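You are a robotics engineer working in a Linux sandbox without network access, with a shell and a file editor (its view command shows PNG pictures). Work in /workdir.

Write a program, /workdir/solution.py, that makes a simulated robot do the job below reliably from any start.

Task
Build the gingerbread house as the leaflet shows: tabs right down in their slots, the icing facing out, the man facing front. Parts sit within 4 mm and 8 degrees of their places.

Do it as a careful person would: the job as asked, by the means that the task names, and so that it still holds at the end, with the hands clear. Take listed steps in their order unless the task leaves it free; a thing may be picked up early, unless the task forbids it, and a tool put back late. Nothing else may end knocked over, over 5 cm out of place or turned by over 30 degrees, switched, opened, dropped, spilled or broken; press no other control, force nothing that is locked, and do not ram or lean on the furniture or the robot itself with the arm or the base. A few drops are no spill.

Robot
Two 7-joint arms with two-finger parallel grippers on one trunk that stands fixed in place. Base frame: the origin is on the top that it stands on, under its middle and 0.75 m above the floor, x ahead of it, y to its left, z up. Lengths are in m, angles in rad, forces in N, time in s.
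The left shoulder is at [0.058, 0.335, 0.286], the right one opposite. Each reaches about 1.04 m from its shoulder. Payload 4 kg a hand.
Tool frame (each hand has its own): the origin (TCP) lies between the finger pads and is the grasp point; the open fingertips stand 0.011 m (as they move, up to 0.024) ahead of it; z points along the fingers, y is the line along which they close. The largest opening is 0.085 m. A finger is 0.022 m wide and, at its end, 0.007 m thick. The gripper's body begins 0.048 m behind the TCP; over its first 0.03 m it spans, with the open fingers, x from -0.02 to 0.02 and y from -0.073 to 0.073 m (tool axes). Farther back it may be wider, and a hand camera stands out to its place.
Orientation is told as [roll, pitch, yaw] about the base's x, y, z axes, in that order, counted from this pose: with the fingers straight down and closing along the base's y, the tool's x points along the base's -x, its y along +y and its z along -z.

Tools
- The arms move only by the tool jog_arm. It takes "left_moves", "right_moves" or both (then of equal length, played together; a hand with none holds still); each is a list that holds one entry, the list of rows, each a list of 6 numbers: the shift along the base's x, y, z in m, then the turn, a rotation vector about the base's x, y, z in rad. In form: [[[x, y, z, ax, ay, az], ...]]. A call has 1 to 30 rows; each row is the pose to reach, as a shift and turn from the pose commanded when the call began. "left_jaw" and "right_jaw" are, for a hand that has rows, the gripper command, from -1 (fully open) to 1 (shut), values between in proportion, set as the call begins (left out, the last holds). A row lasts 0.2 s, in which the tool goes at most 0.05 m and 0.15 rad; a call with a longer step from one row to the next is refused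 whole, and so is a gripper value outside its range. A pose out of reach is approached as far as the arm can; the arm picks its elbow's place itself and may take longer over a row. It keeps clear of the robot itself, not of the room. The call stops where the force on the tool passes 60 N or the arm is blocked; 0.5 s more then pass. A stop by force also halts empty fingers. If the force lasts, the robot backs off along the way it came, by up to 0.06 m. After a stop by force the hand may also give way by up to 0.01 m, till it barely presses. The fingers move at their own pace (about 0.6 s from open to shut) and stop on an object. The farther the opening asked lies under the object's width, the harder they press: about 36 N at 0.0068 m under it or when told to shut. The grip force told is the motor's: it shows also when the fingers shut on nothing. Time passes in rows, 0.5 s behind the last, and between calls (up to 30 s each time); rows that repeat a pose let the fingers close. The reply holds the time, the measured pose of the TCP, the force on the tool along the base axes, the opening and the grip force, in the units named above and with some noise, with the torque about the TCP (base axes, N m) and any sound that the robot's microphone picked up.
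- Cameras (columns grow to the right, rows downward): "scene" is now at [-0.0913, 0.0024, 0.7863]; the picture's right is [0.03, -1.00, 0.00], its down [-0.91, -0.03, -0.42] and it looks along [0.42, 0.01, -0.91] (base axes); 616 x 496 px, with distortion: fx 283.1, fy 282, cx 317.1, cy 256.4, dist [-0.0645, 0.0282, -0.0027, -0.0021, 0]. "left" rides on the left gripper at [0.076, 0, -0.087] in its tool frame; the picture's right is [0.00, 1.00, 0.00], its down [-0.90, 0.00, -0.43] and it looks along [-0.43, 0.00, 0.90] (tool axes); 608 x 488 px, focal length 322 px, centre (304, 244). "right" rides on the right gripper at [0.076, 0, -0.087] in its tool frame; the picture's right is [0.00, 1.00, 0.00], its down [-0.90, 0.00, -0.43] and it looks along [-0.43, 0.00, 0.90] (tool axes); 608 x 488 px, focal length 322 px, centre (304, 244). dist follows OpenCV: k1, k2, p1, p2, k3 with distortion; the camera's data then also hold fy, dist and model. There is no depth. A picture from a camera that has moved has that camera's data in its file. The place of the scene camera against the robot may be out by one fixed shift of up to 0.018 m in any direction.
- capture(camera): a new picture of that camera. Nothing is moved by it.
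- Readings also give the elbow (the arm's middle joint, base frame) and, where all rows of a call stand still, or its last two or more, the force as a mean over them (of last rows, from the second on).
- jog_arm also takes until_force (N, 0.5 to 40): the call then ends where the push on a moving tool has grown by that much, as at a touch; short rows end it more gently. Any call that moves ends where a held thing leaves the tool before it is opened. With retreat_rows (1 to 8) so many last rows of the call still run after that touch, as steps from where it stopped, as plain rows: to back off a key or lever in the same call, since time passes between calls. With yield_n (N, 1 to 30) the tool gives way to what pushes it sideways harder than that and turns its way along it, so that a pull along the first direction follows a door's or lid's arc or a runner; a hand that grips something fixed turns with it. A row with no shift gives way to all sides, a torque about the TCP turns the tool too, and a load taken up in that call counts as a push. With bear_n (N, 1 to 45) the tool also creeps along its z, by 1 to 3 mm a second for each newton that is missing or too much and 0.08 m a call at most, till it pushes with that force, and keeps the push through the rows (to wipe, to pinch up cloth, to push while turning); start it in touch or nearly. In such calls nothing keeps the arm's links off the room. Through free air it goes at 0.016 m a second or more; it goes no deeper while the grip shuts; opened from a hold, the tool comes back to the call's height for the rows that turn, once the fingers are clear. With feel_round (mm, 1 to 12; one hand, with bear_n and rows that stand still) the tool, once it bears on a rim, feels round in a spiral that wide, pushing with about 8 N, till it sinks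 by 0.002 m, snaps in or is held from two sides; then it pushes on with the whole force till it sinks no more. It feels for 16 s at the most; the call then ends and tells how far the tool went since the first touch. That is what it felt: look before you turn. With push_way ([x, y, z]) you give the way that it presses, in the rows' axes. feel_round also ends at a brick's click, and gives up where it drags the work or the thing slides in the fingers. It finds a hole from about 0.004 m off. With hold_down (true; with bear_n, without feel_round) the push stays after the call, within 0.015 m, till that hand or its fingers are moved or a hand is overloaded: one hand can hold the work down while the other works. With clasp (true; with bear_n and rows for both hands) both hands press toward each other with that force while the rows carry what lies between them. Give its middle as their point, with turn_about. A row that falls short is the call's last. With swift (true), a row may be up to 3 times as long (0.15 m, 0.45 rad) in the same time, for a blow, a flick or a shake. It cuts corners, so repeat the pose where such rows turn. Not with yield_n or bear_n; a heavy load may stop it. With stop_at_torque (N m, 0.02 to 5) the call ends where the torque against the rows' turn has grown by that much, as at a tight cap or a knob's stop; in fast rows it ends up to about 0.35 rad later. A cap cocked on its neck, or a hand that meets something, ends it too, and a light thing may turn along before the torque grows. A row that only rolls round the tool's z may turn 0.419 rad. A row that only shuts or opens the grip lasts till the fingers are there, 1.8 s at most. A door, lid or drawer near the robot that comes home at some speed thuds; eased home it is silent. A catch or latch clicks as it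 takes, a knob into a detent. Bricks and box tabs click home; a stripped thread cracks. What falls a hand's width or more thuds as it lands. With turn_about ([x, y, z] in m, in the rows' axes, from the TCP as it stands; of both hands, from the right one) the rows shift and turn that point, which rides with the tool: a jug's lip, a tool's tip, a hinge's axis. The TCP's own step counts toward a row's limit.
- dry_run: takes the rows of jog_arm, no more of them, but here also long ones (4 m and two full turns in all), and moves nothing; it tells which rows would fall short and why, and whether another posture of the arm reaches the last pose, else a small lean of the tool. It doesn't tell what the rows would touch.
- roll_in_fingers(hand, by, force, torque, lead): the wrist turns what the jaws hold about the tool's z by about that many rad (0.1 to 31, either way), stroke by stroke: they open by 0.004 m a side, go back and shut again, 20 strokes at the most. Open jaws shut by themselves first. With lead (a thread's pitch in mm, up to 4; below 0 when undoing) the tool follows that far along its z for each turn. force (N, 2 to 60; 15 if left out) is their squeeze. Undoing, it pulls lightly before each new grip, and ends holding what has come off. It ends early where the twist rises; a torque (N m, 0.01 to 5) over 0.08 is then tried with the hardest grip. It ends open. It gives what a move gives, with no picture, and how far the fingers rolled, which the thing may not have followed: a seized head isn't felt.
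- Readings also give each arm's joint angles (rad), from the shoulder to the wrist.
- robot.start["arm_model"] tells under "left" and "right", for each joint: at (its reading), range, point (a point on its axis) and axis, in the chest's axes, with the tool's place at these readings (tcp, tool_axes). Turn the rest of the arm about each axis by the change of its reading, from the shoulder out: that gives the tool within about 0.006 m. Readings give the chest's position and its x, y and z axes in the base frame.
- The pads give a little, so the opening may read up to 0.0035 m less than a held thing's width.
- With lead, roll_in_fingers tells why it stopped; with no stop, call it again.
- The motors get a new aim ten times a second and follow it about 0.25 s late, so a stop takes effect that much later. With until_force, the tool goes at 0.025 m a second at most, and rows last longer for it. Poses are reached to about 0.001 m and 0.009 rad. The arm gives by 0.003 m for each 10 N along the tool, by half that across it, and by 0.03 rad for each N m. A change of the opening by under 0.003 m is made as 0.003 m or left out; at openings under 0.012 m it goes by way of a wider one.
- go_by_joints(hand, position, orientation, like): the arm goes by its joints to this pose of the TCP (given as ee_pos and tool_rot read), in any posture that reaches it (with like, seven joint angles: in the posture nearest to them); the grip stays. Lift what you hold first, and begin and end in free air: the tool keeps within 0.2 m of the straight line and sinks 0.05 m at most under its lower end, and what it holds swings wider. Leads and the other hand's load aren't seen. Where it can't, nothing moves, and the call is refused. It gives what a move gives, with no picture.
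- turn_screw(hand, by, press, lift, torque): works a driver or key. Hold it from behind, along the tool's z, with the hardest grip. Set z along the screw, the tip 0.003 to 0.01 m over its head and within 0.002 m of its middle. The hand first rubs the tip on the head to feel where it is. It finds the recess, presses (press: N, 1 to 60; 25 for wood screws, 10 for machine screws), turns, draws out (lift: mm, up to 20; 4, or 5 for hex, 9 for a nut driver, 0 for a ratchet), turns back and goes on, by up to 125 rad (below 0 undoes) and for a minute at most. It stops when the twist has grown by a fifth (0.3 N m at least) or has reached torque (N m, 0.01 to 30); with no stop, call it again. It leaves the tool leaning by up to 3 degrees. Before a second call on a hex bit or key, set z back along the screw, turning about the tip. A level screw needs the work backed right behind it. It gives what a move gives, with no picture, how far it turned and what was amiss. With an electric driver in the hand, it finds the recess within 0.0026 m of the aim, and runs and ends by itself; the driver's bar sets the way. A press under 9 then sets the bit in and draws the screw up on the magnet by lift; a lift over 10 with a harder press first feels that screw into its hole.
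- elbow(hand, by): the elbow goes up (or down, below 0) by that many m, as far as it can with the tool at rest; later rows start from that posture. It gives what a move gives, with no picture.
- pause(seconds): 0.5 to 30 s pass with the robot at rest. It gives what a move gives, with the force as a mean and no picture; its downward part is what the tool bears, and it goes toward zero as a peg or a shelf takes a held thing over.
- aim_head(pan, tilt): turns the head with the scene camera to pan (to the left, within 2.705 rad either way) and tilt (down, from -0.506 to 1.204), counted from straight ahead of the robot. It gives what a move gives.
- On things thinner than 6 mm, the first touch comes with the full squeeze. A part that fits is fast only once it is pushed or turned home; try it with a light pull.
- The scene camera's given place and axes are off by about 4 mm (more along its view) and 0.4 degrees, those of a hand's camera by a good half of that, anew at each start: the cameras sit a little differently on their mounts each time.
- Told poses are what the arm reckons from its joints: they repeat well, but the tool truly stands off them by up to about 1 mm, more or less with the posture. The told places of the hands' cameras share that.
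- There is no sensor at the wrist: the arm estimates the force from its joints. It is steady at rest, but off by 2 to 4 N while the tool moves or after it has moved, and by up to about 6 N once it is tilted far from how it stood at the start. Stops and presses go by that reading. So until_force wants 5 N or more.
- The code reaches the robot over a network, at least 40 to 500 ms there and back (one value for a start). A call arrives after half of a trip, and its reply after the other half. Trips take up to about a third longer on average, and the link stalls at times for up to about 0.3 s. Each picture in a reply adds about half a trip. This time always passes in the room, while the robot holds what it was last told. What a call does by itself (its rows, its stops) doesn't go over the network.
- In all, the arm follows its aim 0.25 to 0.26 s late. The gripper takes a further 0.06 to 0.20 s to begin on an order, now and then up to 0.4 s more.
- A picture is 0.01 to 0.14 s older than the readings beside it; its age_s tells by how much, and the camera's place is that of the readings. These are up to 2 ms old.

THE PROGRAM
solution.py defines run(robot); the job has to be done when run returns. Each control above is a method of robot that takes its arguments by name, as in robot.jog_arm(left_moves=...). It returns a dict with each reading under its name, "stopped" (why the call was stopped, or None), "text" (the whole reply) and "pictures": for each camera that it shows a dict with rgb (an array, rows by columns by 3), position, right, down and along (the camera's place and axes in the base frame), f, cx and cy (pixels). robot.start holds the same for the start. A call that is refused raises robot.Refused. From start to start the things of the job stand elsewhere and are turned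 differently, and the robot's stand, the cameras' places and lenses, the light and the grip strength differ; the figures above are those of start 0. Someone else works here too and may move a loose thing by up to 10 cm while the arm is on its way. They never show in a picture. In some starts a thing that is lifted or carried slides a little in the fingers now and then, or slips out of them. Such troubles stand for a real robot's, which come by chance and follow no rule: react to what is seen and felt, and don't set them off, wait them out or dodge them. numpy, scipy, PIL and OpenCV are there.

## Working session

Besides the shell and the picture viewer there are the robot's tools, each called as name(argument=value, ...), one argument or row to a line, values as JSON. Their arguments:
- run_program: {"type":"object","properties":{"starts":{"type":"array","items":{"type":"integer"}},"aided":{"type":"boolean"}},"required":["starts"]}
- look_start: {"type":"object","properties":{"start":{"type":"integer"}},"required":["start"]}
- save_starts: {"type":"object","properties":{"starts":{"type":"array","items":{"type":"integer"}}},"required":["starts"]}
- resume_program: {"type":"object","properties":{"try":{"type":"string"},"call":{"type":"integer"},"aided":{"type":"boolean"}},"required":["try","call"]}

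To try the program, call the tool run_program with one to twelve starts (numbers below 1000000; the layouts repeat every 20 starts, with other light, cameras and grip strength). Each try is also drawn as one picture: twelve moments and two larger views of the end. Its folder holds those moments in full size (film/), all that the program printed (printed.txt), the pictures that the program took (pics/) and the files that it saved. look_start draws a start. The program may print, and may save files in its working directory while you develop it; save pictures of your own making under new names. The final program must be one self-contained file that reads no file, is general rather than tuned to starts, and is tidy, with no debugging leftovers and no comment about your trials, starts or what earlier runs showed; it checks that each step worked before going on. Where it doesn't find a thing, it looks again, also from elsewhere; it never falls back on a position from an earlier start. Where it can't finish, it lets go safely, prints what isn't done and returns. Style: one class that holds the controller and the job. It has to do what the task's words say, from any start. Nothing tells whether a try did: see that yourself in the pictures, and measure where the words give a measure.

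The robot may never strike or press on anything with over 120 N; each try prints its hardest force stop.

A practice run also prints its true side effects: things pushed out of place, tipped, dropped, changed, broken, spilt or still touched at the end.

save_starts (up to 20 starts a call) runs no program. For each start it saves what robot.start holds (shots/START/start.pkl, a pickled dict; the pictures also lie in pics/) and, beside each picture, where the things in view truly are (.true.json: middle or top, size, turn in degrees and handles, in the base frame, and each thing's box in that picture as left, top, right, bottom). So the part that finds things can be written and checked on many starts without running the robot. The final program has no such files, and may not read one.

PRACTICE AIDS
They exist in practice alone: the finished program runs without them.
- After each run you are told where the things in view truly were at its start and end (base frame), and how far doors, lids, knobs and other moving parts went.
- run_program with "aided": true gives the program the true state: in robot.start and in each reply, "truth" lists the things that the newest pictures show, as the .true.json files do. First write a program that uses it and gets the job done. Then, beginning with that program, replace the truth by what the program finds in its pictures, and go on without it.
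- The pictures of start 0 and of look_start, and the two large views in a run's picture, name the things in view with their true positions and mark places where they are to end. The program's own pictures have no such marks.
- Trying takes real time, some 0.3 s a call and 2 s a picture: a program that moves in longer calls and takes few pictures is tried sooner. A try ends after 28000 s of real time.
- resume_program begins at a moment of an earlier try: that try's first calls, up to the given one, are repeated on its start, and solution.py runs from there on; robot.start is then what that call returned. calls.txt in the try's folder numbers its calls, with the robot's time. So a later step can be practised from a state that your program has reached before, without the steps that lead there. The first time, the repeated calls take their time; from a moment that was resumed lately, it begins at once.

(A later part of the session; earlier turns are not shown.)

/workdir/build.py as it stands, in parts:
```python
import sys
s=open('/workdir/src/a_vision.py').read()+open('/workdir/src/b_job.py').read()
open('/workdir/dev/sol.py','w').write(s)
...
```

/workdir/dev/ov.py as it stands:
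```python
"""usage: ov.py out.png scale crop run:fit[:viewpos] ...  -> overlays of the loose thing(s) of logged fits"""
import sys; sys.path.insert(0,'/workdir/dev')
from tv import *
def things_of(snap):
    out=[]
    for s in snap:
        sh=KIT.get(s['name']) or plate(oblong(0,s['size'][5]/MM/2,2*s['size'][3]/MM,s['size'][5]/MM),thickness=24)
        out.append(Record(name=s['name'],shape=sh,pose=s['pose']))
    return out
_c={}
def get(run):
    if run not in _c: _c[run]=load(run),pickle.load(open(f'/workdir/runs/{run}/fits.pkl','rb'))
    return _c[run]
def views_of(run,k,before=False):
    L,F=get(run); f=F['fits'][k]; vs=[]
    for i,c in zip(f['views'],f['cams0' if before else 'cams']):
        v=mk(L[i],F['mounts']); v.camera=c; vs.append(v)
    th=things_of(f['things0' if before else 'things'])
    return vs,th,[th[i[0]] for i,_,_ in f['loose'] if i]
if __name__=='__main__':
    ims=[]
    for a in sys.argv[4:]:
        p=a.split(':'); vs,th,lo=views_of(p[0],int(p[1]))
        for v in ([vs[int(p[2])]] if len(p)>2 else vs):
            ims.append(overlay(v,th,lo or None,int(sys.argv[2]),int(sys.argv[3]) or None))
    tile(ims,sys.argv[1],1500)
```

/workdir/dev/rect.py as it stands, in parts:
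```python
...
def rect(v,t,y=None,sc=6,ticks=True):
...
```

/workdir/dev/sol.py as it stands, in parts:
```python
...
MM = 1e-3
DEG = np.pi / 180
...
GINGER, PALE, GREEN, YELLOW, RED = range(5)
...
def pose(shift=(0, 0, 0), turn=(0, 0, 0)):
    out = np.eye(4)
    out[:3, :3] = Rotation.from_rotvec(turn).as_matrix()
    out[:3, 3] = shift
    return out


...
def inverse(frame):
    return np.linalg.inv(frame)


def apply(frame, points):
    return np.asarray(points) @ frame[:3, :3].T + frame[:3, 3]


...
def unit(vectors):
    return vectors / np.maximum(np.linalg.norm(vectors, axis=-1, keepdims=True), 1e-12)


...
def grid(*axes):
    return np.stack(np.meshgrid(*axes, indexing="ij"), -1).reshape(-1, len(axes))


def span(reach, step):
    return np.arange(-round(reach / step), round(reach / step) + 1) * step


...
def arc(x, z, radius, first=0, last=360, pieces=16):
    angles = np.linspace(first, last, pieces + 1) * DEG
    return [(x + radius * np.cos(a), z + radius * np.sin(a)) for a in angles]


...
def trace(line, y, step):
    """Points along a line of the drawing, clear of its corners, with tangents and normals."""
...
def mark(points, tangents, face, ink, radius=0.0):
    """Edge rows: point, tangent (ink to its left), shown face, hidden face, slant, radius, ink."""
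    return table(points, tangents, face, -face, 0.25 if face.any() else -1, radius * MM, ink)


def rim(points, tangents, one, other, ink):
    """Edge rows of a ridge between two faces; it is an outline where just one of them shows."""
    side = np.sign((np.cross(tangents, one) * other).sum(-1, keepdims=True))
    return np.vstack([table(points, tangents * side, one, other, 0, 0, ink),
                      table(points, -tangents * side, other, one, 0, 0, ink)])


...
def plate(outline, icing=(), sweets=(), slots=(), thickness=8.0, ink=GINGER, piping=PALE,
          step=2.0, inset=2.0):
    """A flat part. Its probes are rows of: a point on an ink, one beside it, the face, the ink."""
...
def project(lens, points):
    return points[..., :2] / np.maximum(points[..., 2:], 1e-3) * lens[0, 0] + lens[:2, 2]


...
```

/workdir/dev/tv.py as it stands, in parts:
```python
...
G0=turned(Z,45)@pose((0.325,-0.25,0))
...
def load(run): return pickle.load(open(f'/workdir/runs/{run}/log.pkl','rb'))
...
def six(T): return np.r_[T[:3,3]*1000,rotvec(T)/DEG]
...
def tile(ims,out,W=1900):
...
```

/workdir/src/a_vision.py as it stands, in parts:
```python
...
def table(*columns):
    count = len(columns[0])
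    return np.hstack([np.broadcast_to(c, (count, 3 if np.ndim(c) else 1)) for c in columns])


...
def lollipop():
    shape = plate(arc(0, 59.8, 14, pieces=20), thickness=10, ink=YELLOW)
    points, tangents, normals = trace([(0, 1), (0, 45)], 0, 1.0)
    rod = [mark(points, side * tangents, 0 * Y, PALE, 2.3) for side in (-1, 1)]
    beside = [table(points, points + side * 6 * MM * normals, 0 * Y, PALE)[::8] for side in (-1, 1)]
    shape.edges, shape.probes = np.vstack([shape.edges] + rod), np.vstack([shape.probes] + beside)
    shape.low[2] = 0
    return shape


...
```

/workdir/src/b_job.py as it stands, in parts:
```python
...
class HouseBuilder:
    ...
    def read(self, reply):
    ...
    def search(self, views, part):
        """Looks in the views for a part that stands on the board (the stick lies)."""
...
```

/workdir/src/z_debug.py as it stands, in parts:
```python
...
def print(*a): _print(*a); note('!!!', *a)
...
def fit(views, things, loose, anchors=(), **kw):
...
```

View /tmp/a.png

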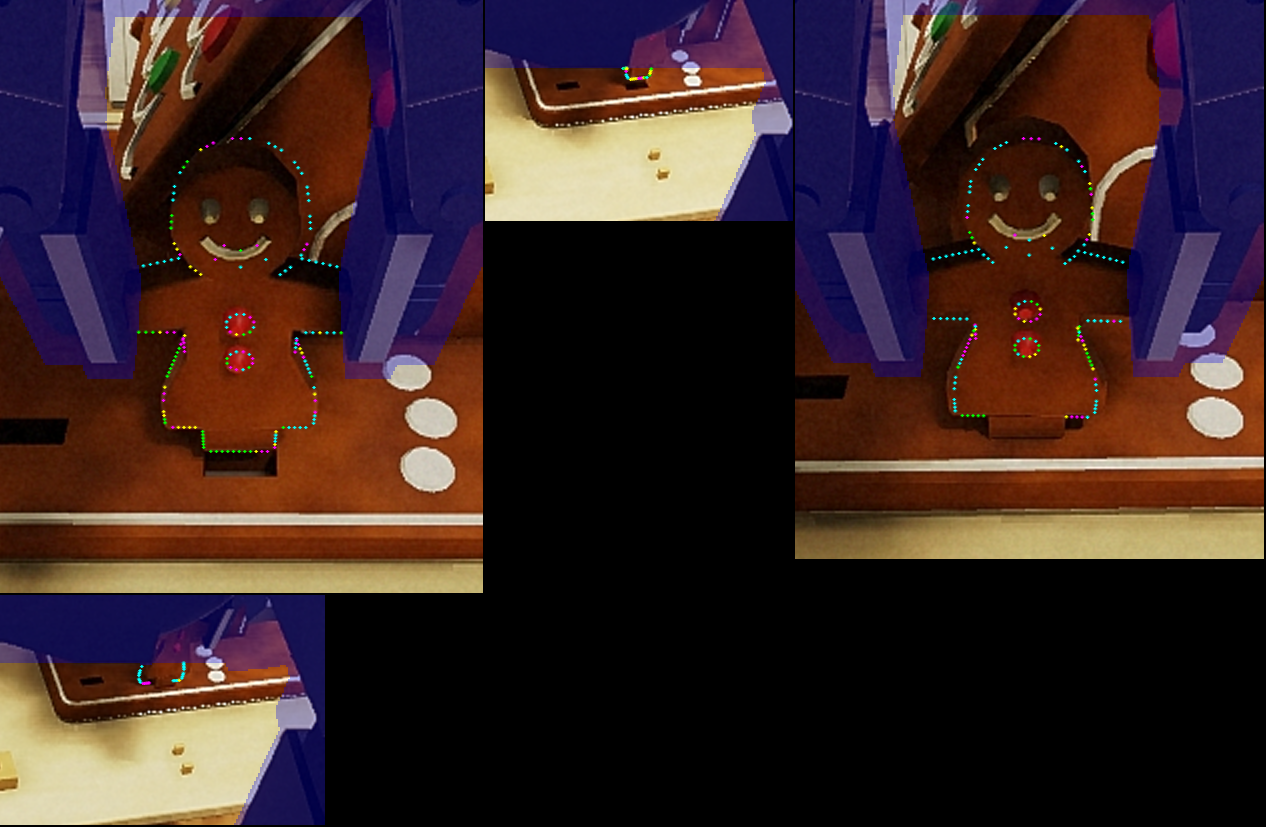

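```bash
cd /workdir && grep -E "fit .* fir " runs/014_start101/detail.txt runs/014_start119/detail.txt | sed -E 's/moved \[[^]]*\]//; s/  +/ /g' | cut -c1-140 | awk 'NR%2==0' | head -30; cat > /tmp/r.py <<'E'
import sys; sys.path.insert(0,'/workdir/dev')
from rect import *
ims=[]
for run,k in (('014_start114',168),('014_start119',180)):
    vs,th,lo=views_of(run,k,before=True); ims.append(rect(vs[0],lo[0],sc=9))
tile(ims,'/tmp/a.png',1450)
E
python3 /tmp/r.py
```

```text
runs/014_start101/detail.txt: fit 13 10 fir m 0.52/225 at [ 279.76 -140.08 -12.08 -0.4 0.06 0.89]
runs/014_start101/detail.txt: fit 210 [123] fir m 0.75/147 at [ 280.11 -138.56 -12.14 -0.2 0.11 0.14]
runs/014_start101/detail.txt: fit 213 [124, 125] fir m 0.64/169 off [-0.4 -0.57 19.01 0.13 0.5 0.01]
runs/014_start101/detail.txt: fit 215 [124, 125] fir m 0.64/170 off [-0.42 -0.63 19.03 0.07 0.53 0.03]
runs/014_start101/detail.txt: fit 218 [126, 127] fir m 0.54/125 off [-0.51 0.1 0.98 0.17 0.52 -0.05]
runs/014_start101/detail.txt: fit 220 [126, 127] fir m 0.53/124 off [-0.51 0.09 1.01 0.16 0.53 -0.04]
runs/014_start101/detail.txt: fit 223 [128, 129] fir m 0.59/287 off [-0.48 -0.06 0.84 -0.21 0.79 -0.51]
runs/014_start101/detail.txt: fit 225 [130] fir m 0.87/132 at [-279.7 -151.15 -12.39 0.02 0.32 -178.24]
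runs/014_start101/detail.txt: fit 228 [131, 132] fir m 0.57/153 off [ 0.3 0.27 18.84 -0.05 0.56 -0.08]
runs/014_start101/detail.txt: fit 230 [131, 132] fir m 0.58/154 off [ 0.17 0.27 18.93 -0.04 0.83 -0.07]
runs/014_start101/detail.txt: fit 233 [133, 134] fir m 0.53/124 off [-1.46 -0.41 1.07 0.14 1.14 -0.04]
runs/014_start101/detail.txt: fit 235 [133, 134] fir m 0.53/124 off [-1.57 -0.44 1.11 0.11 1.62 -0.01]
runs/014_start101/detail.txt: fit 238 [135, 136] fir m 0.60/253 off [-1.84 -0.89 1.05 -0.63 1.63 0.93]
runs/014_start119/detail.txt: fit 13 10 fir m 0.45/221 at [ 279.67 -139.93 -12.09 -0.74 -0.13 0.63]
runs/014_start119/detail.txt: fit 193 [112] fir m 0.68/123 at [ 280.39 -141.5 -12.08 -1.2 -0. 1.37]
runs/014_start119/detail.txt: fit 196 [113, 114] fir m 0.52/141 off [-1.48 -0.1 18.15 -0.38 1.23 0. ]
runs/014_start119/detail.txt: fit 198 [113, 114] fir m 0.49/131 off [-1.21 -0.09 18.24 -0.36 0.01 -0.02]
runs/014_start119/detail.txt: fit 201 [115, 116] fir m 0.61/146 off [-0.96 -0.51 1.12 -0.4 1.28 0.06]
runs/014_start119/detail.txt: fit 203 [115, 116] fir m 0.63/152 off [-1.05 -0.64 1.24 -0.5 1.43 0.06]
runs/014_start119/detail.txt: fit 206 [117, 118] fir m 0.68/303 off [-1.08 -0.32 0.95 -0.55 2.02 -0.11]
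runs/014_start119/detail.txt: fit 208 [119] fir m 0.94/138 at [-279.18 -148.63 -12.31 -0.44 0.26 -179.58]
runs/014_start119/detail.txt: fit 211 [120, 121] fir m 0.56/149 off [-0.13 -0.78 18.3 -0.29 0.98 -0.18]
runs/014_start119/detail.txt: fit 213 [120, 121] fir m 0.55/147 off [-0.29 -0.78 18.39 -0.29 1.36 -0.18]
runs/014_start119/detail.txt: fit 216 [122, 123] fir m 0.56/130 off [-1.03 -0.26 0.96 -0.17 0.94 -0.11]
runs/014_start119/detail.txt: fit 218 [122, 123] fir m 0.59/137 off [-0.85 -0.31 1.28 -0.15 -0.75 -0.13]
runs/014_start119/detail.txt: fit 221 [124, 125] fir m 0.64/269 off [-1.32 0.03 0.92 -0.09 1.35 -0.08]
```

View /tmp/a.png

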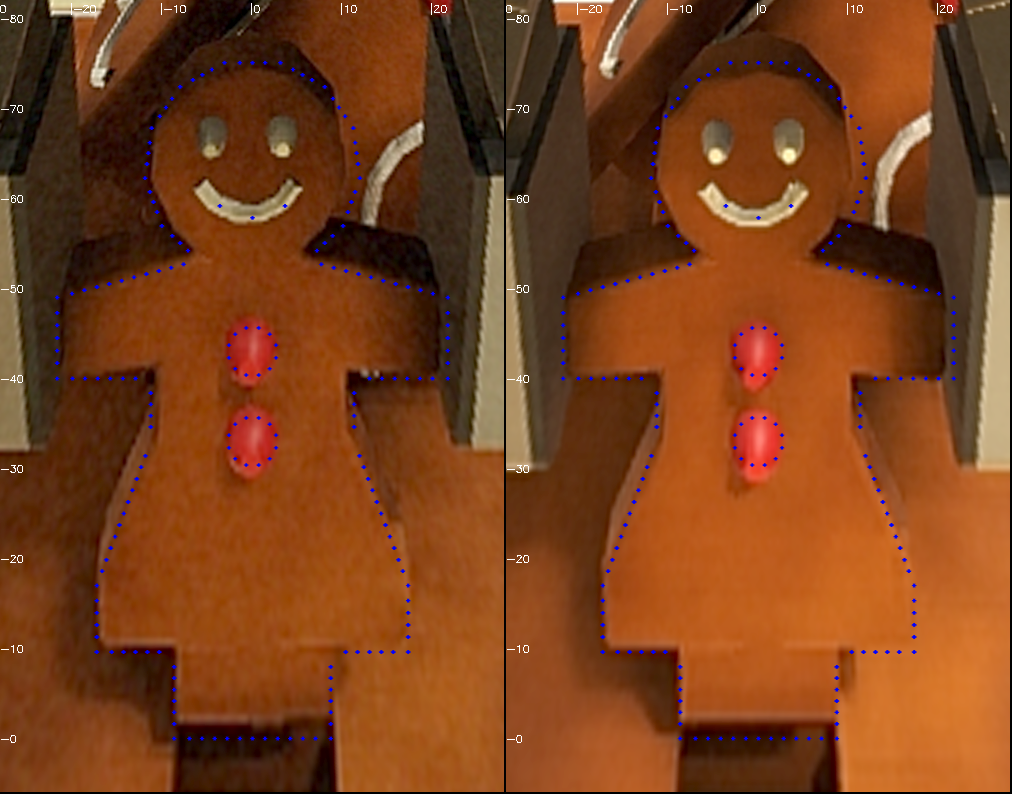

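```bash
cd /workdir && cat > /tmp/r.py <<'E'
import sys; sys.path.insert(0,'/workdir/dev')
from rect import *
ims=[]
for run,k,v in (('014_start101',223,1),('014_start119',206,1),('014_start101',223,0)):
    vs,th,lo=views_of(run,k); ims.append(rect(vs[v],lo[0],sc=7))
tile(ims,'/tmp/a.png',1450)
L=load('014_start101')
tile([l['pic']['rgb'][::-1,::-1,::-1] for l in (L[129],L[136])],'/tmp/b.png')
E
python3 /tmp/r.py
```

```text
(no output)
```

View /tmp/a.png

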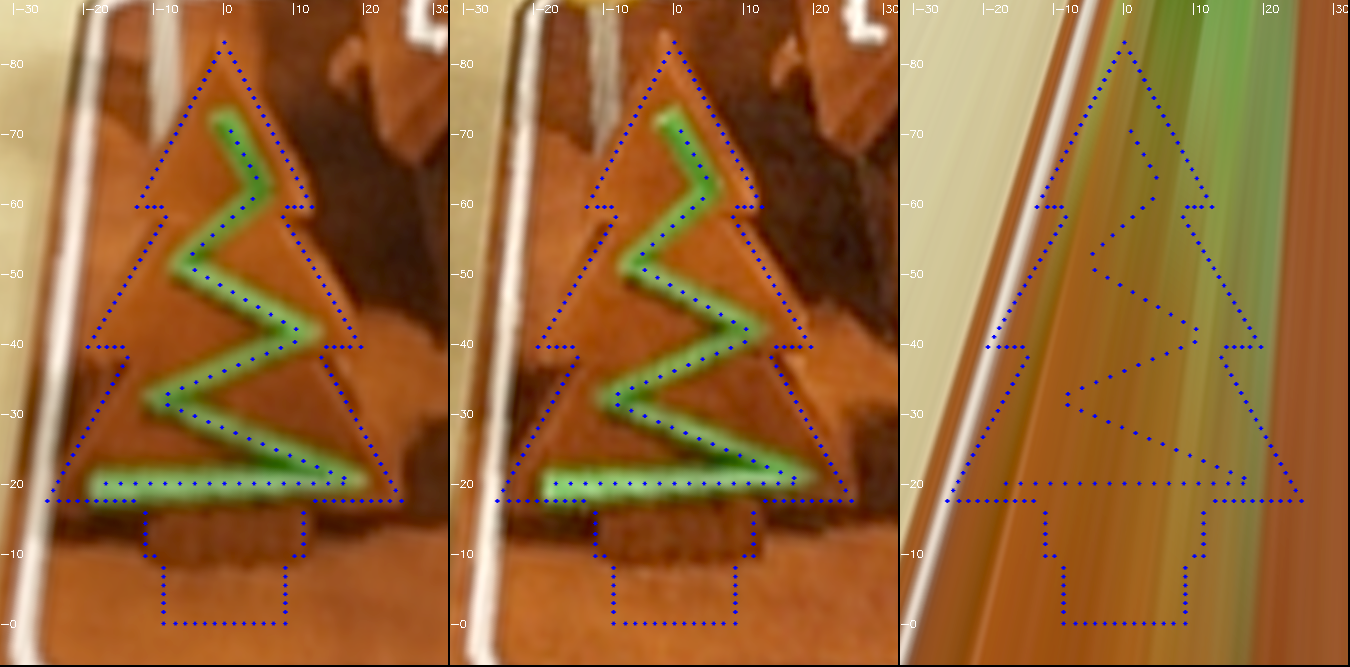

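View /tmp/b.png

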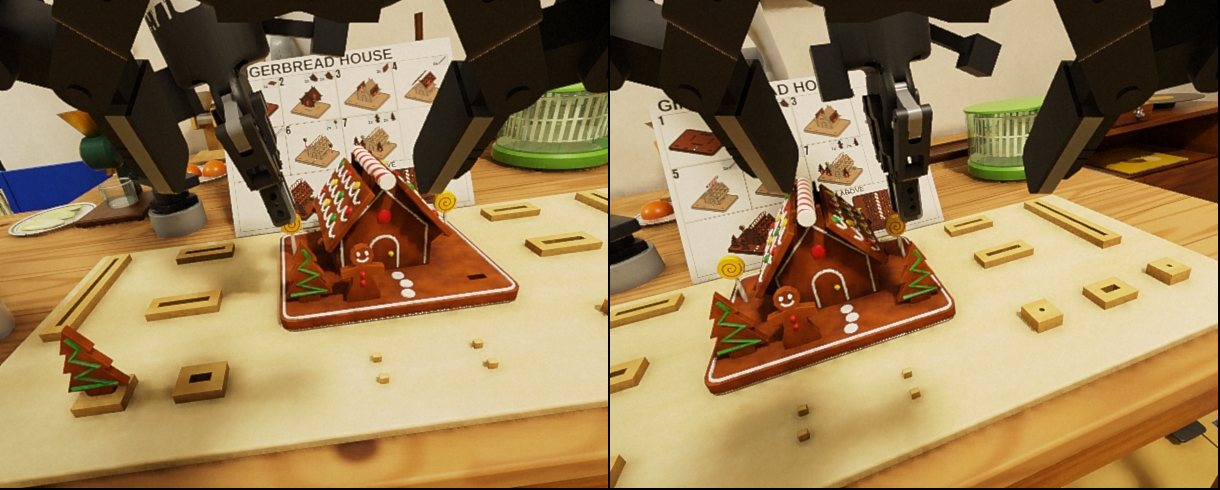

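```bash
cd /workdir && cat > /tmp/r.py <<'E'
import sys; sys.path.insert(0,'/workdir/dev')
from rect import *
ims=[]
for run,k,v in (('014_start101',238,1),('014_start101',230,1)):
    vs,th,lo=views_of(run,k); ims.append(rect(vs[v],lo[0],sc=5))
vs,th,lo=views_of('014_start101',12)
for v in vs:
    s=unit(apply(inverse(lo[0].pose),v.camera[:3,3])); 
    uv=project(v.lens,apply(inverse(v.camera)@lo[0].pose,[[0,0,.04]]))[0]
    if 0<uv[0]<608 and 0<uv[1]<488: print(v.hand,s,uv); ims.append(rect(v,lo[0],sc=5,y=-4 if s[1]<0 else 4))
tile(ims,'/tmp/a.png',1650)
E
python3 /tmp/r.py
```

```text
left [-0.59 -0.34  0.73] [487.34 318.03]
right [-0.36  0.56  0.74] [414.94 151.8 ]
```

View /tmp/a.png

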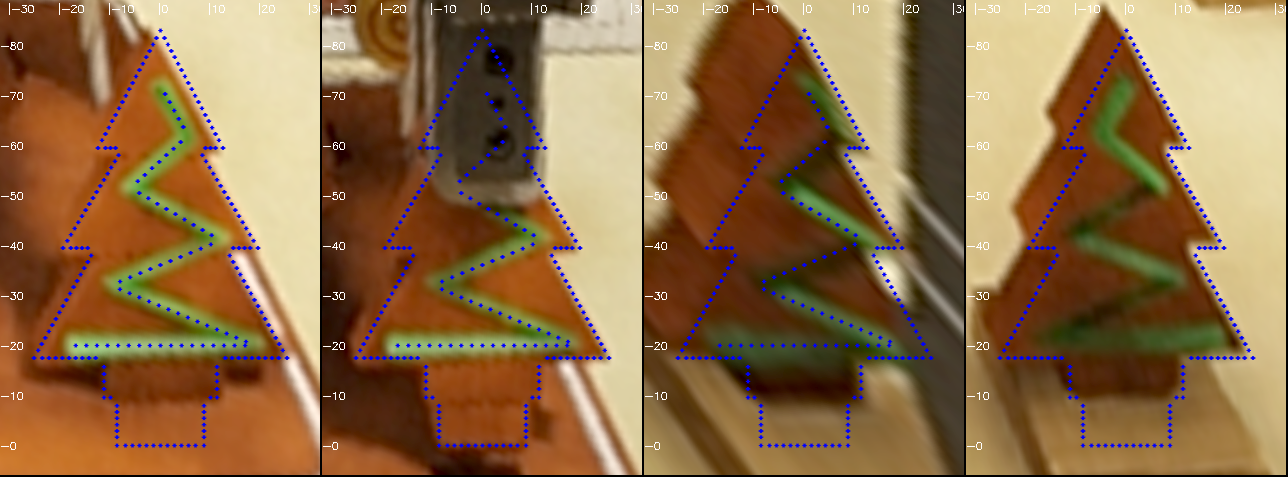

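```bash
cd /workdir && cat > dev/lol.py <<'E'
import sys,re
for r in sys.argv[1:]:
    L=open(f'{r}/detail.txt').read().split('\n'); out=[]; print(r)
    held=None;F=None
    for i,l in enumerate(L):
        if l.startswith('===== lollipop'): print('  new')
        m=re.match(r'\d+ [\d.]+ jog 1  \[(.*?)\] F (\[.*?\]) w 0.02',l)
        if m:
            j=i-1
            F=re.search(r'F (\[.*?\]) w (\S+) (\S+)',L[j])
            k=next((x for x in L[i::-1] if 'fit' in x and 'lollipop' in x),None)
            held=k and k.split('off')[-1]
        if l.startswith('INSPECT lollipop'):
            print('   held',re.sub(' +',' ',held or ''),F and F.groups(),'| seen',re.sub(' +',' ',L[i-1].split('off')[-1]),'| T',re.sub(' +',' ',L[i+1][16:-14]))
        if l.startswith('!!! lollipop') and 'degrees' not in l: print('  ',l)
E
python3 dev/lol.py runs/014_start1{01,06,10,12,14,19} | cut -c1-200
```

```text
runs/014_start101
  new
   held  [ 0.69 -0.48 2.26 -0.12 -0.07 0.05] ('[0.5, 0.8, 5.7]', '0.0096', '3.7') | seen  [ 0.46 -0.5 -0.48 -2.71 -5.5 -0.49] | T  [-4.28 2.11 -1.37] 45.0 6
   held  [ 0.11 0.18 -0.55 0.23 0.15 -0.01] ('[-0.5, 0.0, 5.1]', '0.0096', '3.1') | seen  [ 1.42 -3.48 -0.29 2.27 -0.32 1.18] | T  [-0.01 -2.53 -1.37] 45.0 6 
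   !!! lollipop: a move through free air did not arrive
   held  [ 0.53 -0.07 0.37 -0.04 0.02 0.15] ('[2.1, -0.1, 5.5]', '0.0096', '2.3') | seen  [ 0.35 -0.51 -0.49 -2.74 -5.32 -1.1 ] | T  [-3.61 1.24 -1.38] 45.0 6
  new
   held  [ 0.3 -0.34 -0.18 0.13 -0.05 0.08] ('[1.0, 1.3, 2.0]', '0.01', '1.1') | seen  [ 0.95 1.7 -0.45 -0.8 -4.88 -0.46] | T  [-3.11 1.31 -1.37] 45.0 6
   held  [ 0.24 0.32 -0.17 0.06 -0.04 0.03] ('[1.7, -0.6, 4.9]', '0.0092', '17.3') | seen  [ 0.09 -0.37 -0.4 -4.61 3.19 1.23] | T  [ 2.18 3.5 -1.38] 45.0 6
   held  [ 0.22 -0.1 -0.06 -0.02 -0.01 0.04] ('[0.5, 2.8, 4.3]', '0.0096', '3.0') | seen  [ 0.13 -0.57 -0.47 -0.77 0.07 -0.02] | T  [-0.44 0.79 -1.39] 45.0 0 
runs/014_start106
  new
   held  [-0.51 -0.42 0.38 -0.1 0.36 -0.18] ('[0.9, -0.1, 3.6]', '0.0096', '3.0') | seen  [ 1.29 -2.66 -0.42 2.91 -0.38 -0.27] | T  [ 0.01 -2.99 -0.77] 45.0 6 
   held  [-0.5 -0.11 -0.09 -0.33 -0.06 -0.24] ('[1.4, -0.6, 1.3]', '0.0093', '0.1') | seen  [-0.15 -0.52 -1.18 -0.28 -3.88 0.67] | T  [-3.77 0.14 -0.75] 45.0 5
   held  [ 0.19 0.29 0.11 0.28 0.01 -0.06] ('[0.0, -0.5, 1.7]', '0.0087', '1.7') | seen  [-0.87 1.77 0.58 1.89 -1.3 0.75] | T  [-2.77 4.52 -0.76] 44.0 8 
  new
   held  [-0.09 -0.45 -0.33 -0.1 0.25 -0.09] ('[1.4, -0.2, 1.0]', '0.0099', '2.8') | seen  [ 0.2 -0.6 2.49 0.3 0.2 -0.6 ] | T  [ 0.55 0.14 -0.59] 45.0 1 
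runs/014_start110
  new
   held  [-0.28 -0.39 1.57 0.04 -0.07 0.26] ('[-1.3, -1.0, 4.3]', '0.0096', '4.9') | seen  [ 0.34 -0.47 -0.14 -5.2 -2.36 2.19] | T  [-2.41 4.62 -0.95] 45.0 6 
   held  [-0.15 -0.11 1.05 0.13 0.17 -0.01] ('[0.4, -0.8, 2.7]', '0.01', '4.0') | seen  [ 1.01 0.02 -0.31 2.18 -6.08 0.3 ] | T  [-4.41 -0.69 -0.97] 45.0 6
   held  [ 0. -0.23 -0.56 0.04 -0.03 -0.06] ('[0.1, -0.6, 2.1]', '0.01', '1.5') | seen  [ 1.88 -0.64 -0.33 -0.26 -2.51 0.15] | T  [-1.92 0.72 -0.97] 45.0 0 
   !!! lollipop: it is not in the hand
   !!! lollipop: it does not go into its place
runs/014_start112
  new
   held  [-0.84 -0.33 1.49 0.12 0.19 -0.06] ('[1.1, 1.8, 6.5]', '0.0097', '3.8') | seen  [ 1.48 -0.06 -0.42 -0.11 -1.68 -0.01] | T  [-0.8 0.38 -1.78] 45.0 1 
  new
   held  [ 0.13 -0.12 0.19 0.06 -0.21 0.04] ('[2.4, 0.8, 5.1]', '0.0097', '2.2') | seen  [-0.24 -1.52 -0.31 -0.25 5.23 -0.18] | T  [ 3.79 -0.59 -1.96] 45.0 5
   held  [-0.04 -0.28 -0.36 0.12 0.05 -0.06] ('[2.0, 0.7, 1.6]', '0.0092', '3.3') | seen  [ 0.45 -0.4 -0.52 1.46 -0.36 -0.32] | T  [ 0.29 -1.28 -1.97] 45.0 2 
runs/014_start114
  new
   held  [-0.09 -0.37 -0.57 -0.16 0.03 0.2 ] ('[0.0, -1.8, 0.0]', '0.0097', '2.6') | seen  [-0.59 -1.71 -0.35 0.51 4.42 0.7 ] | T  [ 2.21 -1.23 -1.8 ] 45.0 5
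   held  [-1.33 0.12 -0.27 -0.04 0.5 -0. ] ('[-0.1, -1.2, 2.9]', '0.0087', '1.6') | seen  [ 0.09 0.56 -0.3 4.86 -4.55 0.74] | T  [-3.06 -2.77 -1.79] 45.0 7
   held  [ 0.17 -0.15 0.35 0.05 -0.13 -0.07] ('[0.1, -1.5, 3.0]', '0.0087', '2.0') | seen  [-0.26 -3.38 -0.04 -2.52 0.98 -0.07] | T  [ 0.34 -0.53 -1.81] 45.0 2 
  new
   held  [0.49 0.68 0.01 0.14 0.11 0.02] ('[0.2, -1.1, 1.7]', '0.0099', '1.6') | seen  [ 0.45 0.79 -0.68 0.79 0.16 -0.36] | T  [ 0.84 -0.59 -1.8 ] 45.0 0 
runs/014_start119
  new
   held  [ 0.14 -0.17 1.1 0.15 0.02 -0.06] ('[1.1, 1.0, 5.0]', '0.0096', '3.9') | seen  [ 0.04 -2.4 -0.42 0.26 -4.98 1.63] | T  [-3.76 -0.84 -1.66] 45.0 6
   held  [-0.69 -0.21 0.55 -0.15 0.29 -0.14] ('[1.2, 0.3, 3.1]', '0.0096', '2.2') | seen  [ 2.94 3.2 -0.94 1.11 1.07 -1.16] | T  [ 1.96 0.65 -1.64] 45.0 5
   held  [-0.74 -0.02 0.68 0.07 0.47 -0.11] ('[1.0, 0.5, 3.1]', '0.01', '1.4') | seen  [-0.03 -0.58 -0.49 -2.97 -4.22 -1.48] | T  [-2.9 2.43 -1.64] 44.0 5
   held  [ 0.91 -0.21 -0.03 -0.05 -0.08 -0.07] ('[0.1, 0.2, 2.5]', '0.01', '2.1') | seen  [ 0.33 -0.2 -0.51 -2.42 -5.17 -0.05] | T  [-3.67 2.11 -1.65] 45.0 6
  new
   held  [ 0.15 -0.06 0.33 0.14 -0.28 -0.28] ('[0.3, 0.2, 1.8]', '0.0092', '3.5') | seen  [ 0.36 0.8 -1.01 -0.03 -1.17 0.49] | T  [-0.38 -3.85 -1.47] 45.0 8 
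```

```bash
cd /workdir && cat > /tmp/l.py <<'E'
import sys; sys.path.insert(0,'/workdir/dev')
from tv import *
for run in ('014_start101','014_start106','014_start119','014_start114','013_start111'):
    L=load(run); print(run); prev=None
    for i,l in enumerate(L):
        if l['cam']!='left' or not l['truth']: continue
        st=l['state']; tcp=apply(inverse(G0),st['left_ee_pos'])*1000
        for t in l['truth']:
            c=apply(inverse(G0),t['centre'])*1000
            if t['name']=='lollipop' and abs(abs(c[0])-103.5)<9 and abs(c[1]-30)<9 and c[2]<58 and abs(c[0]-tcp[0])<30 and st['left_gripper_width']<.011:
                print('  ',i,'c',np.round(c-(np.sign(c[0])*103.5,30,0),1),'tcp',np.round(tcp-(np.sign(c[0])*103.5,30,0),1),t['tilt'],t['yaw'],st['left_ft_force'],st['left_grasp_force'])
E
python3 /tmp/l.py
```

```text
014_start101
   73 c [-1.4 -0.6 52. ] tcp [-0.8 -0.4 93.5] 2 45.0 [1.1, 1.0, 5.1] 3.9
   80 c [ 0.7  0.1 52. ] tcp [ 0.8 -0.1 91.2] 0 45.0 [-0.3, 0.2, 2.2] 3.0
   87 c [-1.4 -0.6 52. ] tcp [-0.9 -0.4 91.5] 1 45.0 [0.4, 2.0, 2.6] 2.7
   91 c [-2.1  0.1 52. ] tcp [-2.6 -0.3 91.1] 3 45.0 [1.5, 0.4, 4.7] 2.0
   98 c [ 0.5 -0.6 53. ] tcp [-6.5 -0.6 92.8] 0 45.0 [0.3, 1.5, 2.7] 1.3
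   105 c [-0.2  0.1 52. ] tcp [-1.3 -0.5 95.1] 0 45.0 [1.9, -1.0, 2.5] 17.1
   112 c [-0.2  0.1 52. ] tcp [ 0.  -1.  92.8] 1 45.0 [0.6, 2.2, 2.1] 3.1
   124 c [-0.2  0.1 52. ] tcp [  8.7 -98.8 112.2] 0 45.0 [0.4, 1.0, 1.2] 1.7
   126 c [-0.2  0.1 52. ] tcp [  8.5 -98.6  92.7] 0 45.0 [1.4, 1.3, 2.5] 1.7
   131 c [-3.5  1.5 52. ] tcp [-10.5 -98.3 113. ] 6 38.0 [0.3, 0.6, -0.4] 1.2
   133 c [-3.5  1.5 52. ] tcp [-11.4 -99.   93.3] 6 38.0 [0.5, 2.4, 1.6] 1.5
014_start106
   77 c [-0.7  0.1 52. ] tcp [-0.1 -0.4 92.5] 0 45.0 [0.2, -0.4, 0.9] 2.5
   84 c [-1.4 -0.6 52. ] tcp [-4.  -0.8 92.1] 2 45.0 [0.9, -0.4, 1.4] 0.8
   88 c [-1.4 -0.6 52. ] tcp [-4.2 -0.7 92.2] 2 45.0 [1.2, -0.7, -0.2] 0.4
   95 c [ 0.  -0.6 52. ] tcp [-0.2 -1.1 91.2] 0 45.0 [0.1, -0.3, -0.8] 1.6
   102 c [ 0.5 -0.6 52. ] tcp [-6.5 -1.  91.9] 1 45.0 [0.6, -0.4, 0.2] 2.4
   118 c [ 0.5 -0.6 52. ] tcp [ 11.6 -98.6 111.9] 0 45.0 [0.9, 0.4, -0.1] 1.3
   120 c [ 0.5 -0.6 52. ] tcp [ 11.7 -99.2  92.4] 0 45.0 [1.0, -0.5, 0.9] 1.2
   125 c [ 0.   3.6 52. ] tcp [ -12.4 -100.2  111.5] 9 45.0 [0.8, 0.2, 0.2] 0.9
   127 c [ 0.   3.6 52. ] tcp [-11.5 -99.8  92.8] 9 45.0 [0.6, 1.2, 0.2] 0.3
014_start119
   73 c [-2.1  0.1 52. ] tcp [-3.8 -0.6 94. ] 3 45.0 [1.3, 1.1, 4.3] 3.1
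   80 c [-1.4 -0.6 52. ] tcp [-2.8 -0.5 92.9] 0 45.0 [0.8, 0.5, 3.7] 2.6
   87 c [-0.7  0.1 52. ] tcp [-2.1 -0.1 91.3] 1 45.0 [1.8, 1.0, 3.8] 2.0
   94 c [-1.4 -0.6 52. ] tcp [-2.8 -0.3 91.9] 2 45.0 [0.8, 0.7, 1.3] 1.2
   101 c [-0.2  0.1 52. ] tcp [-7.8 -0.5 92.9] 1 45.0 [0.0, 1.2, 1.4] 0.8
   113 c [ 1.2 -4.2 52. ] tcp [ 11.5 -97.8 112.1] 8 45.0 [1.2, 0.2, 0.2] 1.4
   115 c [ 1.2 -4.2 52. ] tcp [ 11.6 -98.4  93.5] 8 45.0 [0.8, 0.7, 2.9] 2.3
   120 c [-3.5  1.5 52. ] tcp [-11.7 -98.9 113. ] 6 41.0 [0.7, 0.9, 1.8] 1.3
   122 c [-3.5  1.5 52. ] tcp [-13.2 -98.4  94. ] 6 40.0 [1.7, 1.8, 2.4] 1.2
014_start114
   73 c [ 0.  -0.6 54. ] tcp [ 0.3 -0.3 93.9] 1 45.0 [-0.1, -3.0, 0.7] 2.5
   80 c [-1.4 -0.6 52. ] tcp [-2.2 -0.4 93.1] 3 45.0 [0.1, -1.1, 1.8] 1.1
   87 c [ 0.7 -1.3 53. ] tcp [-2.5 -1.  94. ] 1 45.0 [-0.8, -1.4, 0.0] 1.8
   94 c [ 1.2  0.1 52. ] tcp [-7.4  0.4 92.6] 0 45.0 [0.4, -1.0, -0.5] 0.9
013_start111
   14 c [-0.7  0.1 52. ] tcp [-0.5 -0.4 92.9] 0 45.0 [-0.6, -0.4, 1.5] 5.1
   22 c [ 0.   0.8 53. ] tcp [-0.8  0.4 92.5] 0 45.0 [0.1, -0.3, 0.8] 3.1
   30 c [-0.7  0.1 52. ] tcp [-1.  -0.3 91.2] 1 45.0 [0.4, -1.8, 4.0] 2.8
   32 c [-0.7  0.1 52. ] tcp [-0.8 -0.3 91.2] 1 45.0 [0.5, -1.7, 3.8] 2.7
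   40 c [ 0.  -0.6 52. ] tcp [-0.1 -0.7 91.9] 1 45.0 [-1.9, -0.4, 3.5] 1.6
   48 c [ 0.  -0.6 52. ] tcp [-0.3 -0.7 91.6] 0 45.0 [-0.3, -0.1, 0.2] 1.8
   50 c [ 0.  -0.6 52. ] tcp [-0.3 -0.8 91.7] 0 45.0 [-0.3, -0.2, 0.2] 1.5
   58 c [ 0.  -0.6 52. ] tcp [-0.3 -0.8 91.6] 0 45.0 [-0.3, -0.8, 1.1] 0.9
```

```bash
cd /workdir && grep -E "fit .* lollipop .*(\[71, 72\]|\[73, 74\]|\[103, 104\])" runs/014_start119/detail.txt | sed -E 's/  +/ /g' | cut -c1-150; k=$(grep -E "fit .* \[71, 72\] lollipop" runs/014_start119/detail.txt | head -1 | awk '{print $2}'); k2=$(grep -E "fit .* \[103, 104\] lollipop" runs/014_start119/detail.txt | head -1 | awk '{print $2}'); python3 dev/ov.py /tmp/a.png 4 22 014_start119:$k 014_start119:$k2
```

```text
(no output)
```

View /tmp/a.png

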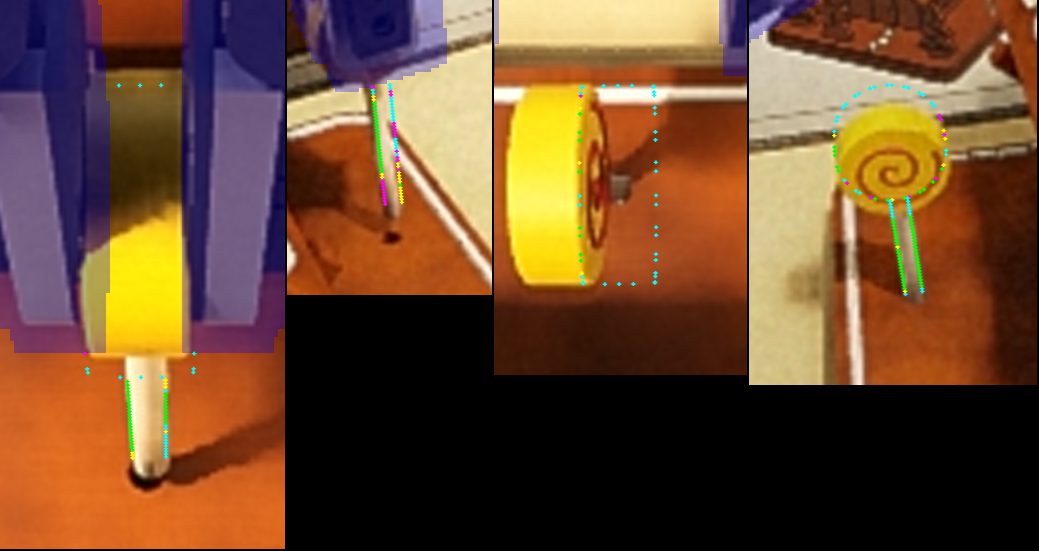

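```bash
cd /workdir && cat > dev/t13.py <<'E'
import sys; sys.path.insert(0,'/workdir/dev')
from ov import *
import re
def lolly(zc=59.8,r=14,rodstep=1.0):
    shape = plate(arc(0, zc, r, pieces=20), thickness=10, ink=YELLOW)
    points, tangents, normals = trace([(0, 1), (0, 45)], 0, rodstep)
    rod = [mark(points, side * tangents, 0 * Y, PALE, 2.3) for side in (-1, 1)]
    around = np.array([(x, 0, z) for x, z in arc(0, 0, 1, pieces=60)])
    band = [rim(((a + b) * r/2 + grid((0,), span(3.5, 0.7), (zc,))) * MM, Y, a, b, YELLOW) for a, b in zip(around, around[1:])]
    shape.edges = np.vstack([shape.edges[np.abs(shape.edges[:,4])<.5]] + band + rod); shape.low[2] = 0
    return shape
if __name__=='__main__':
  S=lolly(rodstep=3); E=[]
  for run in ['014_start%d'%k for k in (101,106,110,112,114,119)]:
    D=open(f'/workdir/runs/{run}/detail.txt').read().split('\n'); L,F=get(run)
    for i,l in enumerate(D):
        if l.startswith('INSPECT lollipop'):
            k=int(D[i-1].split()[1]); vs,th,lo=views_of(run,k,before=True); p=lo[0]; p.shape=S; end=p.pose; g=th[0]
            best=None
            for tx,ty in [(0,0)]+[(5.5*np.cos(a),5.5*np.sin(a)) for a in np.arange(8)*np.pi/4]:
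                piv=end@pose((0,0,.0045)); p.pose=piv@pose(turn=(tx*DEG,ty*DEG,0))@inverse(piv)@end
                w=[Record(**vars(v)) for v in vs]
                fit(w,th,[(p,piv,np.array([.3*MM,.3*MM,1*MM,3*DEG,3*DEG,4*DEG]))],[g],reach=5)
                if best is None or p.hits>best[0]: best=p.hits,p.match,p.pose
            o=inverse(end)@best[2]; c=apply(inverse(G0),apply(best[2],(0,0,.037)))*1000; e=apply(inverse(G0),apply(end,(0,0,.037)))*1000
            T=L[F['fits'][k]['views'][0]]['truth']+L[F['fits'][k]['views'][1]]['truth']
            t=min((t for t in T if t['name']=='lollipop'),key=lambda t:np.linalg.norm(t['centre']-end[:3,3]))
            gt=[t for t in T if 'ground' in t['name']][0]
            tc=apply(inverse(G0),t['centre'])*1000-(np.sign(e[0])*103.5,30,0)
            print(run[-3:],k,'%.2f/%d'%(best[1],best[0]),six(o),'mid',(c-e)[:2].round(1),'T',tc[:2].round(1),t['tilt'],t['yaw'],'tilt %.1f'%np.hypot(*six(o)[3:5]))
E
python3 dev/t13.py
```

```text
101 128 0.73/118 [ 0.45 -0.25 -0.42 -2.55 -5.66 -0.61] mid [-3.2  1.4] T [-3.5  1.5] 6 45.0 tilt 6.2
101 140 0.63/94 [-0.04  0.43 -0.16  5.35  1.16 -0.07] mid [ 0.7 -3. ] T [ 0.7 -2.7] 6 45.0 tilt 5.5
101 157 0.71/113 [ 0.44 -0.23 -0.46 -2.53 -5.6  -1.03] mid [-3.1  1.4] T [-2.8  0.8] 6 45.0 tilt 6.1
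101 169 0.68/100 [ 0.44 -0.02 -0.32 -2.3  -4.4  -0.49] mid [-2.4  1.5] T [-2.3  0.8] 6 45.0 tilt 5.0
101 181 0.78/127 [-0.24 -0.33 -0.39 -4.6   3.68  1.28] mid [2.1 2.7] T [2.7 2.9] 6 45.0 tilt 5.9
101 193 0.76/116 [-0.03 -0.01 -0.43 -0.31  0.24  0.13] mid [0.1 0.2] T [-0.2  0.1] 0 45.0 tilt 0.4
106 136 0.61/89 [-0.06  0.42 -0.31  5.59  0.87  0.3 ] mid [ 0.5 -3.2] T [ 0.  -3.4] 6 45.0 tilt 5.7
106 153 0.70/111 [ 0.43 -0.   -0.3   0.72 -5.39  0.08] mid [-3.  -0.5] T [-3.5 -1.3] 5 45.0 tilt 5.4
106 165 0.69/105 [ 0.2  -0.54 -0.26 -6.98 -2.94 -2.47] mid [-1.6  4. ] T [-2.1  2.9] 8 44.0 tilt 7.6
106 177 0.70/104 [ 0.01  0.12 -0.32  1.07  0.39 -0.36] mid [ 0.3 -0.6] T [ 0.5 -0.6] 1 45.0 tilt 1.1
110 133 0.66/105 [ 0.23 -0.53 -0.41 -5.91 -2.58 -0.87] mid [-1.4  3.3] T [-1.4  3.6] 6 45.0 tilt 6.4
110 150 0.66/102 [ 0.51  0.06 -0.47  2.2  -5.65  0.32] mid [-3.1 -1.4] T [-3.5 -1.3] 6 45.0 tilt 6.1
110 162 0.75/109 [ 0.09 -0.07 -0.4   0.2  -0.86  0.03] mid [-0.5 -0.2] T [-0.7  0.1] 0 45.0 tilt 0.9
112 171 0.75/112 [ 0.05  0.01 -0.39 -0.07 -0.38 -0.04] mid [-0.2  0.1] T [-0.7  0.1] 1 45.0 tilt 0.4
112 183 0.78/116 [-0.4  -0.03 -0.42  1.02  5.47 -0.51] mid [ 3.1 -0.7] T [ 3.4 -0.6] 5 45.0 tilt 5.6
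112 195 0.81/126 [ 0.09 -0.1  -0.45  1.69  0.05 -0.97] mid [ 0.1 -1.2] T [-0.2 -1.3] 2 45.0 tilt 1.7
114 128 0.71/107 [-0.33  0.03 -0.4   2.09  4.27  1.26] mid [ 2.4 -1.3] T [ 2.1 -1.3] 5 45.0 tilt 4.8
114 140 0.59/93 [ 0.37  0.41 -0.15  4.78 -5.03  0.75] mid [-2.9 -2.7] T [-2.8 -3.4] 7 45.0 tilt 6.9
114 152 0.60/90 [-0.05  0.13 -0.19  1.31  0.9  -0.4 ] mid [ 0.5 -0.7] T [ 0.7 -1.3] 2 45.0 tilt 1.6
114 164 0.83/123 [ 0.05  0.08 -0.55  0.29  0.5  -0.52] mid [ 0.4 -0.1] T [ 0.5 -0.6] 0 45.0 tilt 0.6
119 128 0.60/96 [ 0.41  0.19 -0.21  2.64 -5.52  2.75] mid [-3.1 -1.6] T [-3.5 -1.3] 6 45.0 tilt 6.1
119 140 0.77/113 [-0.32 -0.05 -0.51 -1.46  4.26 -0.2 ] mid [2.4 0.9] T [2.1 0.1] 5 45.0 tilt 4.5
119 152 0.71/111 [ 0.36 -0.19 -0.44 -2.67 -4.75 -1.79] mid [-2.7  1.6] T [-2.8  2.2] 5 44.0 tilt 5.5
119 164 0.74/119 [ 0.45 -0.16 -0.46 -2.43 -5.58  0.02] mid [-3.1  1.4] T [-3.5  1.5] 6 45.0 tilt 6.1
119 176 0.67/101 [ 0.11  0.55 -0.25  7.15 -0.81  0.21] mid [-0.4 -4.1] T [-0.2 -4.2] 8 45.0 tilt 7.2
```

```bash
cd /workdir && for r in runs/014_*; do grep -h -A2 -E "^GRIP (wall|door|window|fir)" $r/detail.txt | grep -v '^--' | sed -E 's/^GRIP (.).* ([0-9]) \{.*\} (.*)/|\1\2 \3/; s/.* w 0.00[0-9]+ ([0-9.]+).*/\1/' | tr '\n' ' '; echo; done
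python3 - <<'E'
p='/workdir/src/a_vision.py'; s=open(p).read()
def rep(a,b,n=1):
    global s
    assert s.count(a)==n,(a,s.count(a)); s=s.replace(a,b)
rep('''    points, tangents, normals = trace([(0, 1), (0, 45)], 0, 1.0)
    rod = [mark(points, side * tangents, 0 * Y, PALE, 2.3) for side in (-1, 1)]
    beside = [table(points, points + side * 6 * MM * normals, 0 * Y, PALE)[::8] for side in (-1, 1)]
    shape.edges, shape.probes = np.vstack([shape.edges] + rod), np.vstack([shape.probes] + beside)
''','''    around = np.array([(x, 0, z) for x, z in arc(0, 0, 1, pieces=60)])
    band = [rim(((a + b) * 7 + grid((0,), span(3.5, 0.7), (59.8,))) * MM, Y, a, b, YELLOW)
            for a, b in zip(around, around[1:])]
    points, tangents, normals = trace([(0, 1), (0, 45)], 0, 3.0)
    rod = [mark(points, side * tangents, 0 * Y, PALE, 2.3) for side in (-1, 1)]
    beside = [table(points, points + side * 6 * MM * normals, 0 * Y, PALE)[::3] for side in (-1, 1)]
    shape.edges = np.vstack([shape.edges[shape.edges[:, 4] == 0]] + band + rod)
    shape.probes = np.vstack([shape.probes] + beside)
''')
open(p,'w').write(s)
import pickle,numpy as np
print({k:np.round(pickle.load(open(f'/workdir/shots/{k}/start.pkl','rb'))['left_ee_pos'],3).tolist() for k in range(1,9)})
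E
head -1 runs/014_start101/calls.txt; python3 -c "
import pickle; l=pickle.load(open('/workdir/runs/014_start101/log.pkl','rb')); print(l[0]['state']['left_ee_pos'])"
```

```text
|w1 1.3 2.0 2.2 |d1 0.7 1.1 1.5 |w1 0.9 0.5 0.6 |w3 5.5 5.2 5.7 |f1 1.5 1.1 1.7 |f1 1.3 0.4 1.3 
|w1 0.8 0.9 0.6 |d1 0.6 0.3 0.1 |d1 2.7 2.8 2.8 |w1 2.0 1.3 1.0 |w1 1.1 1.0 1.3 |f1 1.8 1.4 1.3 |f1 0.7 1.2 1.1 
|w1 2.0 2.0 2.3 |d1 0.6 1.1 1.3 |w3 5.4 5.4 5.2 |w1 2.9 3.3 2.4 
|w1 1.6 1.8 2.0 |d1 0.5 1.0 0.6 |w1 1.3 0.2 0.6 |w1 0.8 0.1 0.0 |w3 4.4 4.7 4.7 |w3 4.9 4.1 4.3 
|w1 0.8 0.7 1.4 |d3 4.2 4.0 3.6 |w1 2.2 1.0 1.9 |w1 0.9 17.1 16.8 
|w1 2.1 2.2 1.6 |d1 0.7 0.8 1.1 |w1 0.5 0.0 0.1 |w3 2.3 3.0 2.7 |w1 1.0 1.1 1.1 
|w3 5.9 6.8 6.4 |d1 3.8 3.9 3.4 |w1 2.2 1.9 1.9 |w1 1.6 1.3 1.7 |f1 2.0 1.8 1.4 |f1 1.1 1.1 0.8 
|w1 4.2 3.8 4.2 |d1 1.9 2.2 1.6 |w1 1.1 0.8 0.7 |w1 0.5 0.0 0.0 
{1: [0.506, 0.197, 0.276], 2: [0.425, 0.174, 0.34], 3: [0.42, 0.638, 0.262], 4: [0.424, 0.178, 0.36], 5: [0.492, 0.23, 0.272], 6: [0.431, 0.161, 0.284], 7: [0.425, 0.175, 0.317], 8: [0.42, 0.188, 0.357]}
1 1.0 s jog_arm
[0.4995, 0.2156, 0.3029]
```

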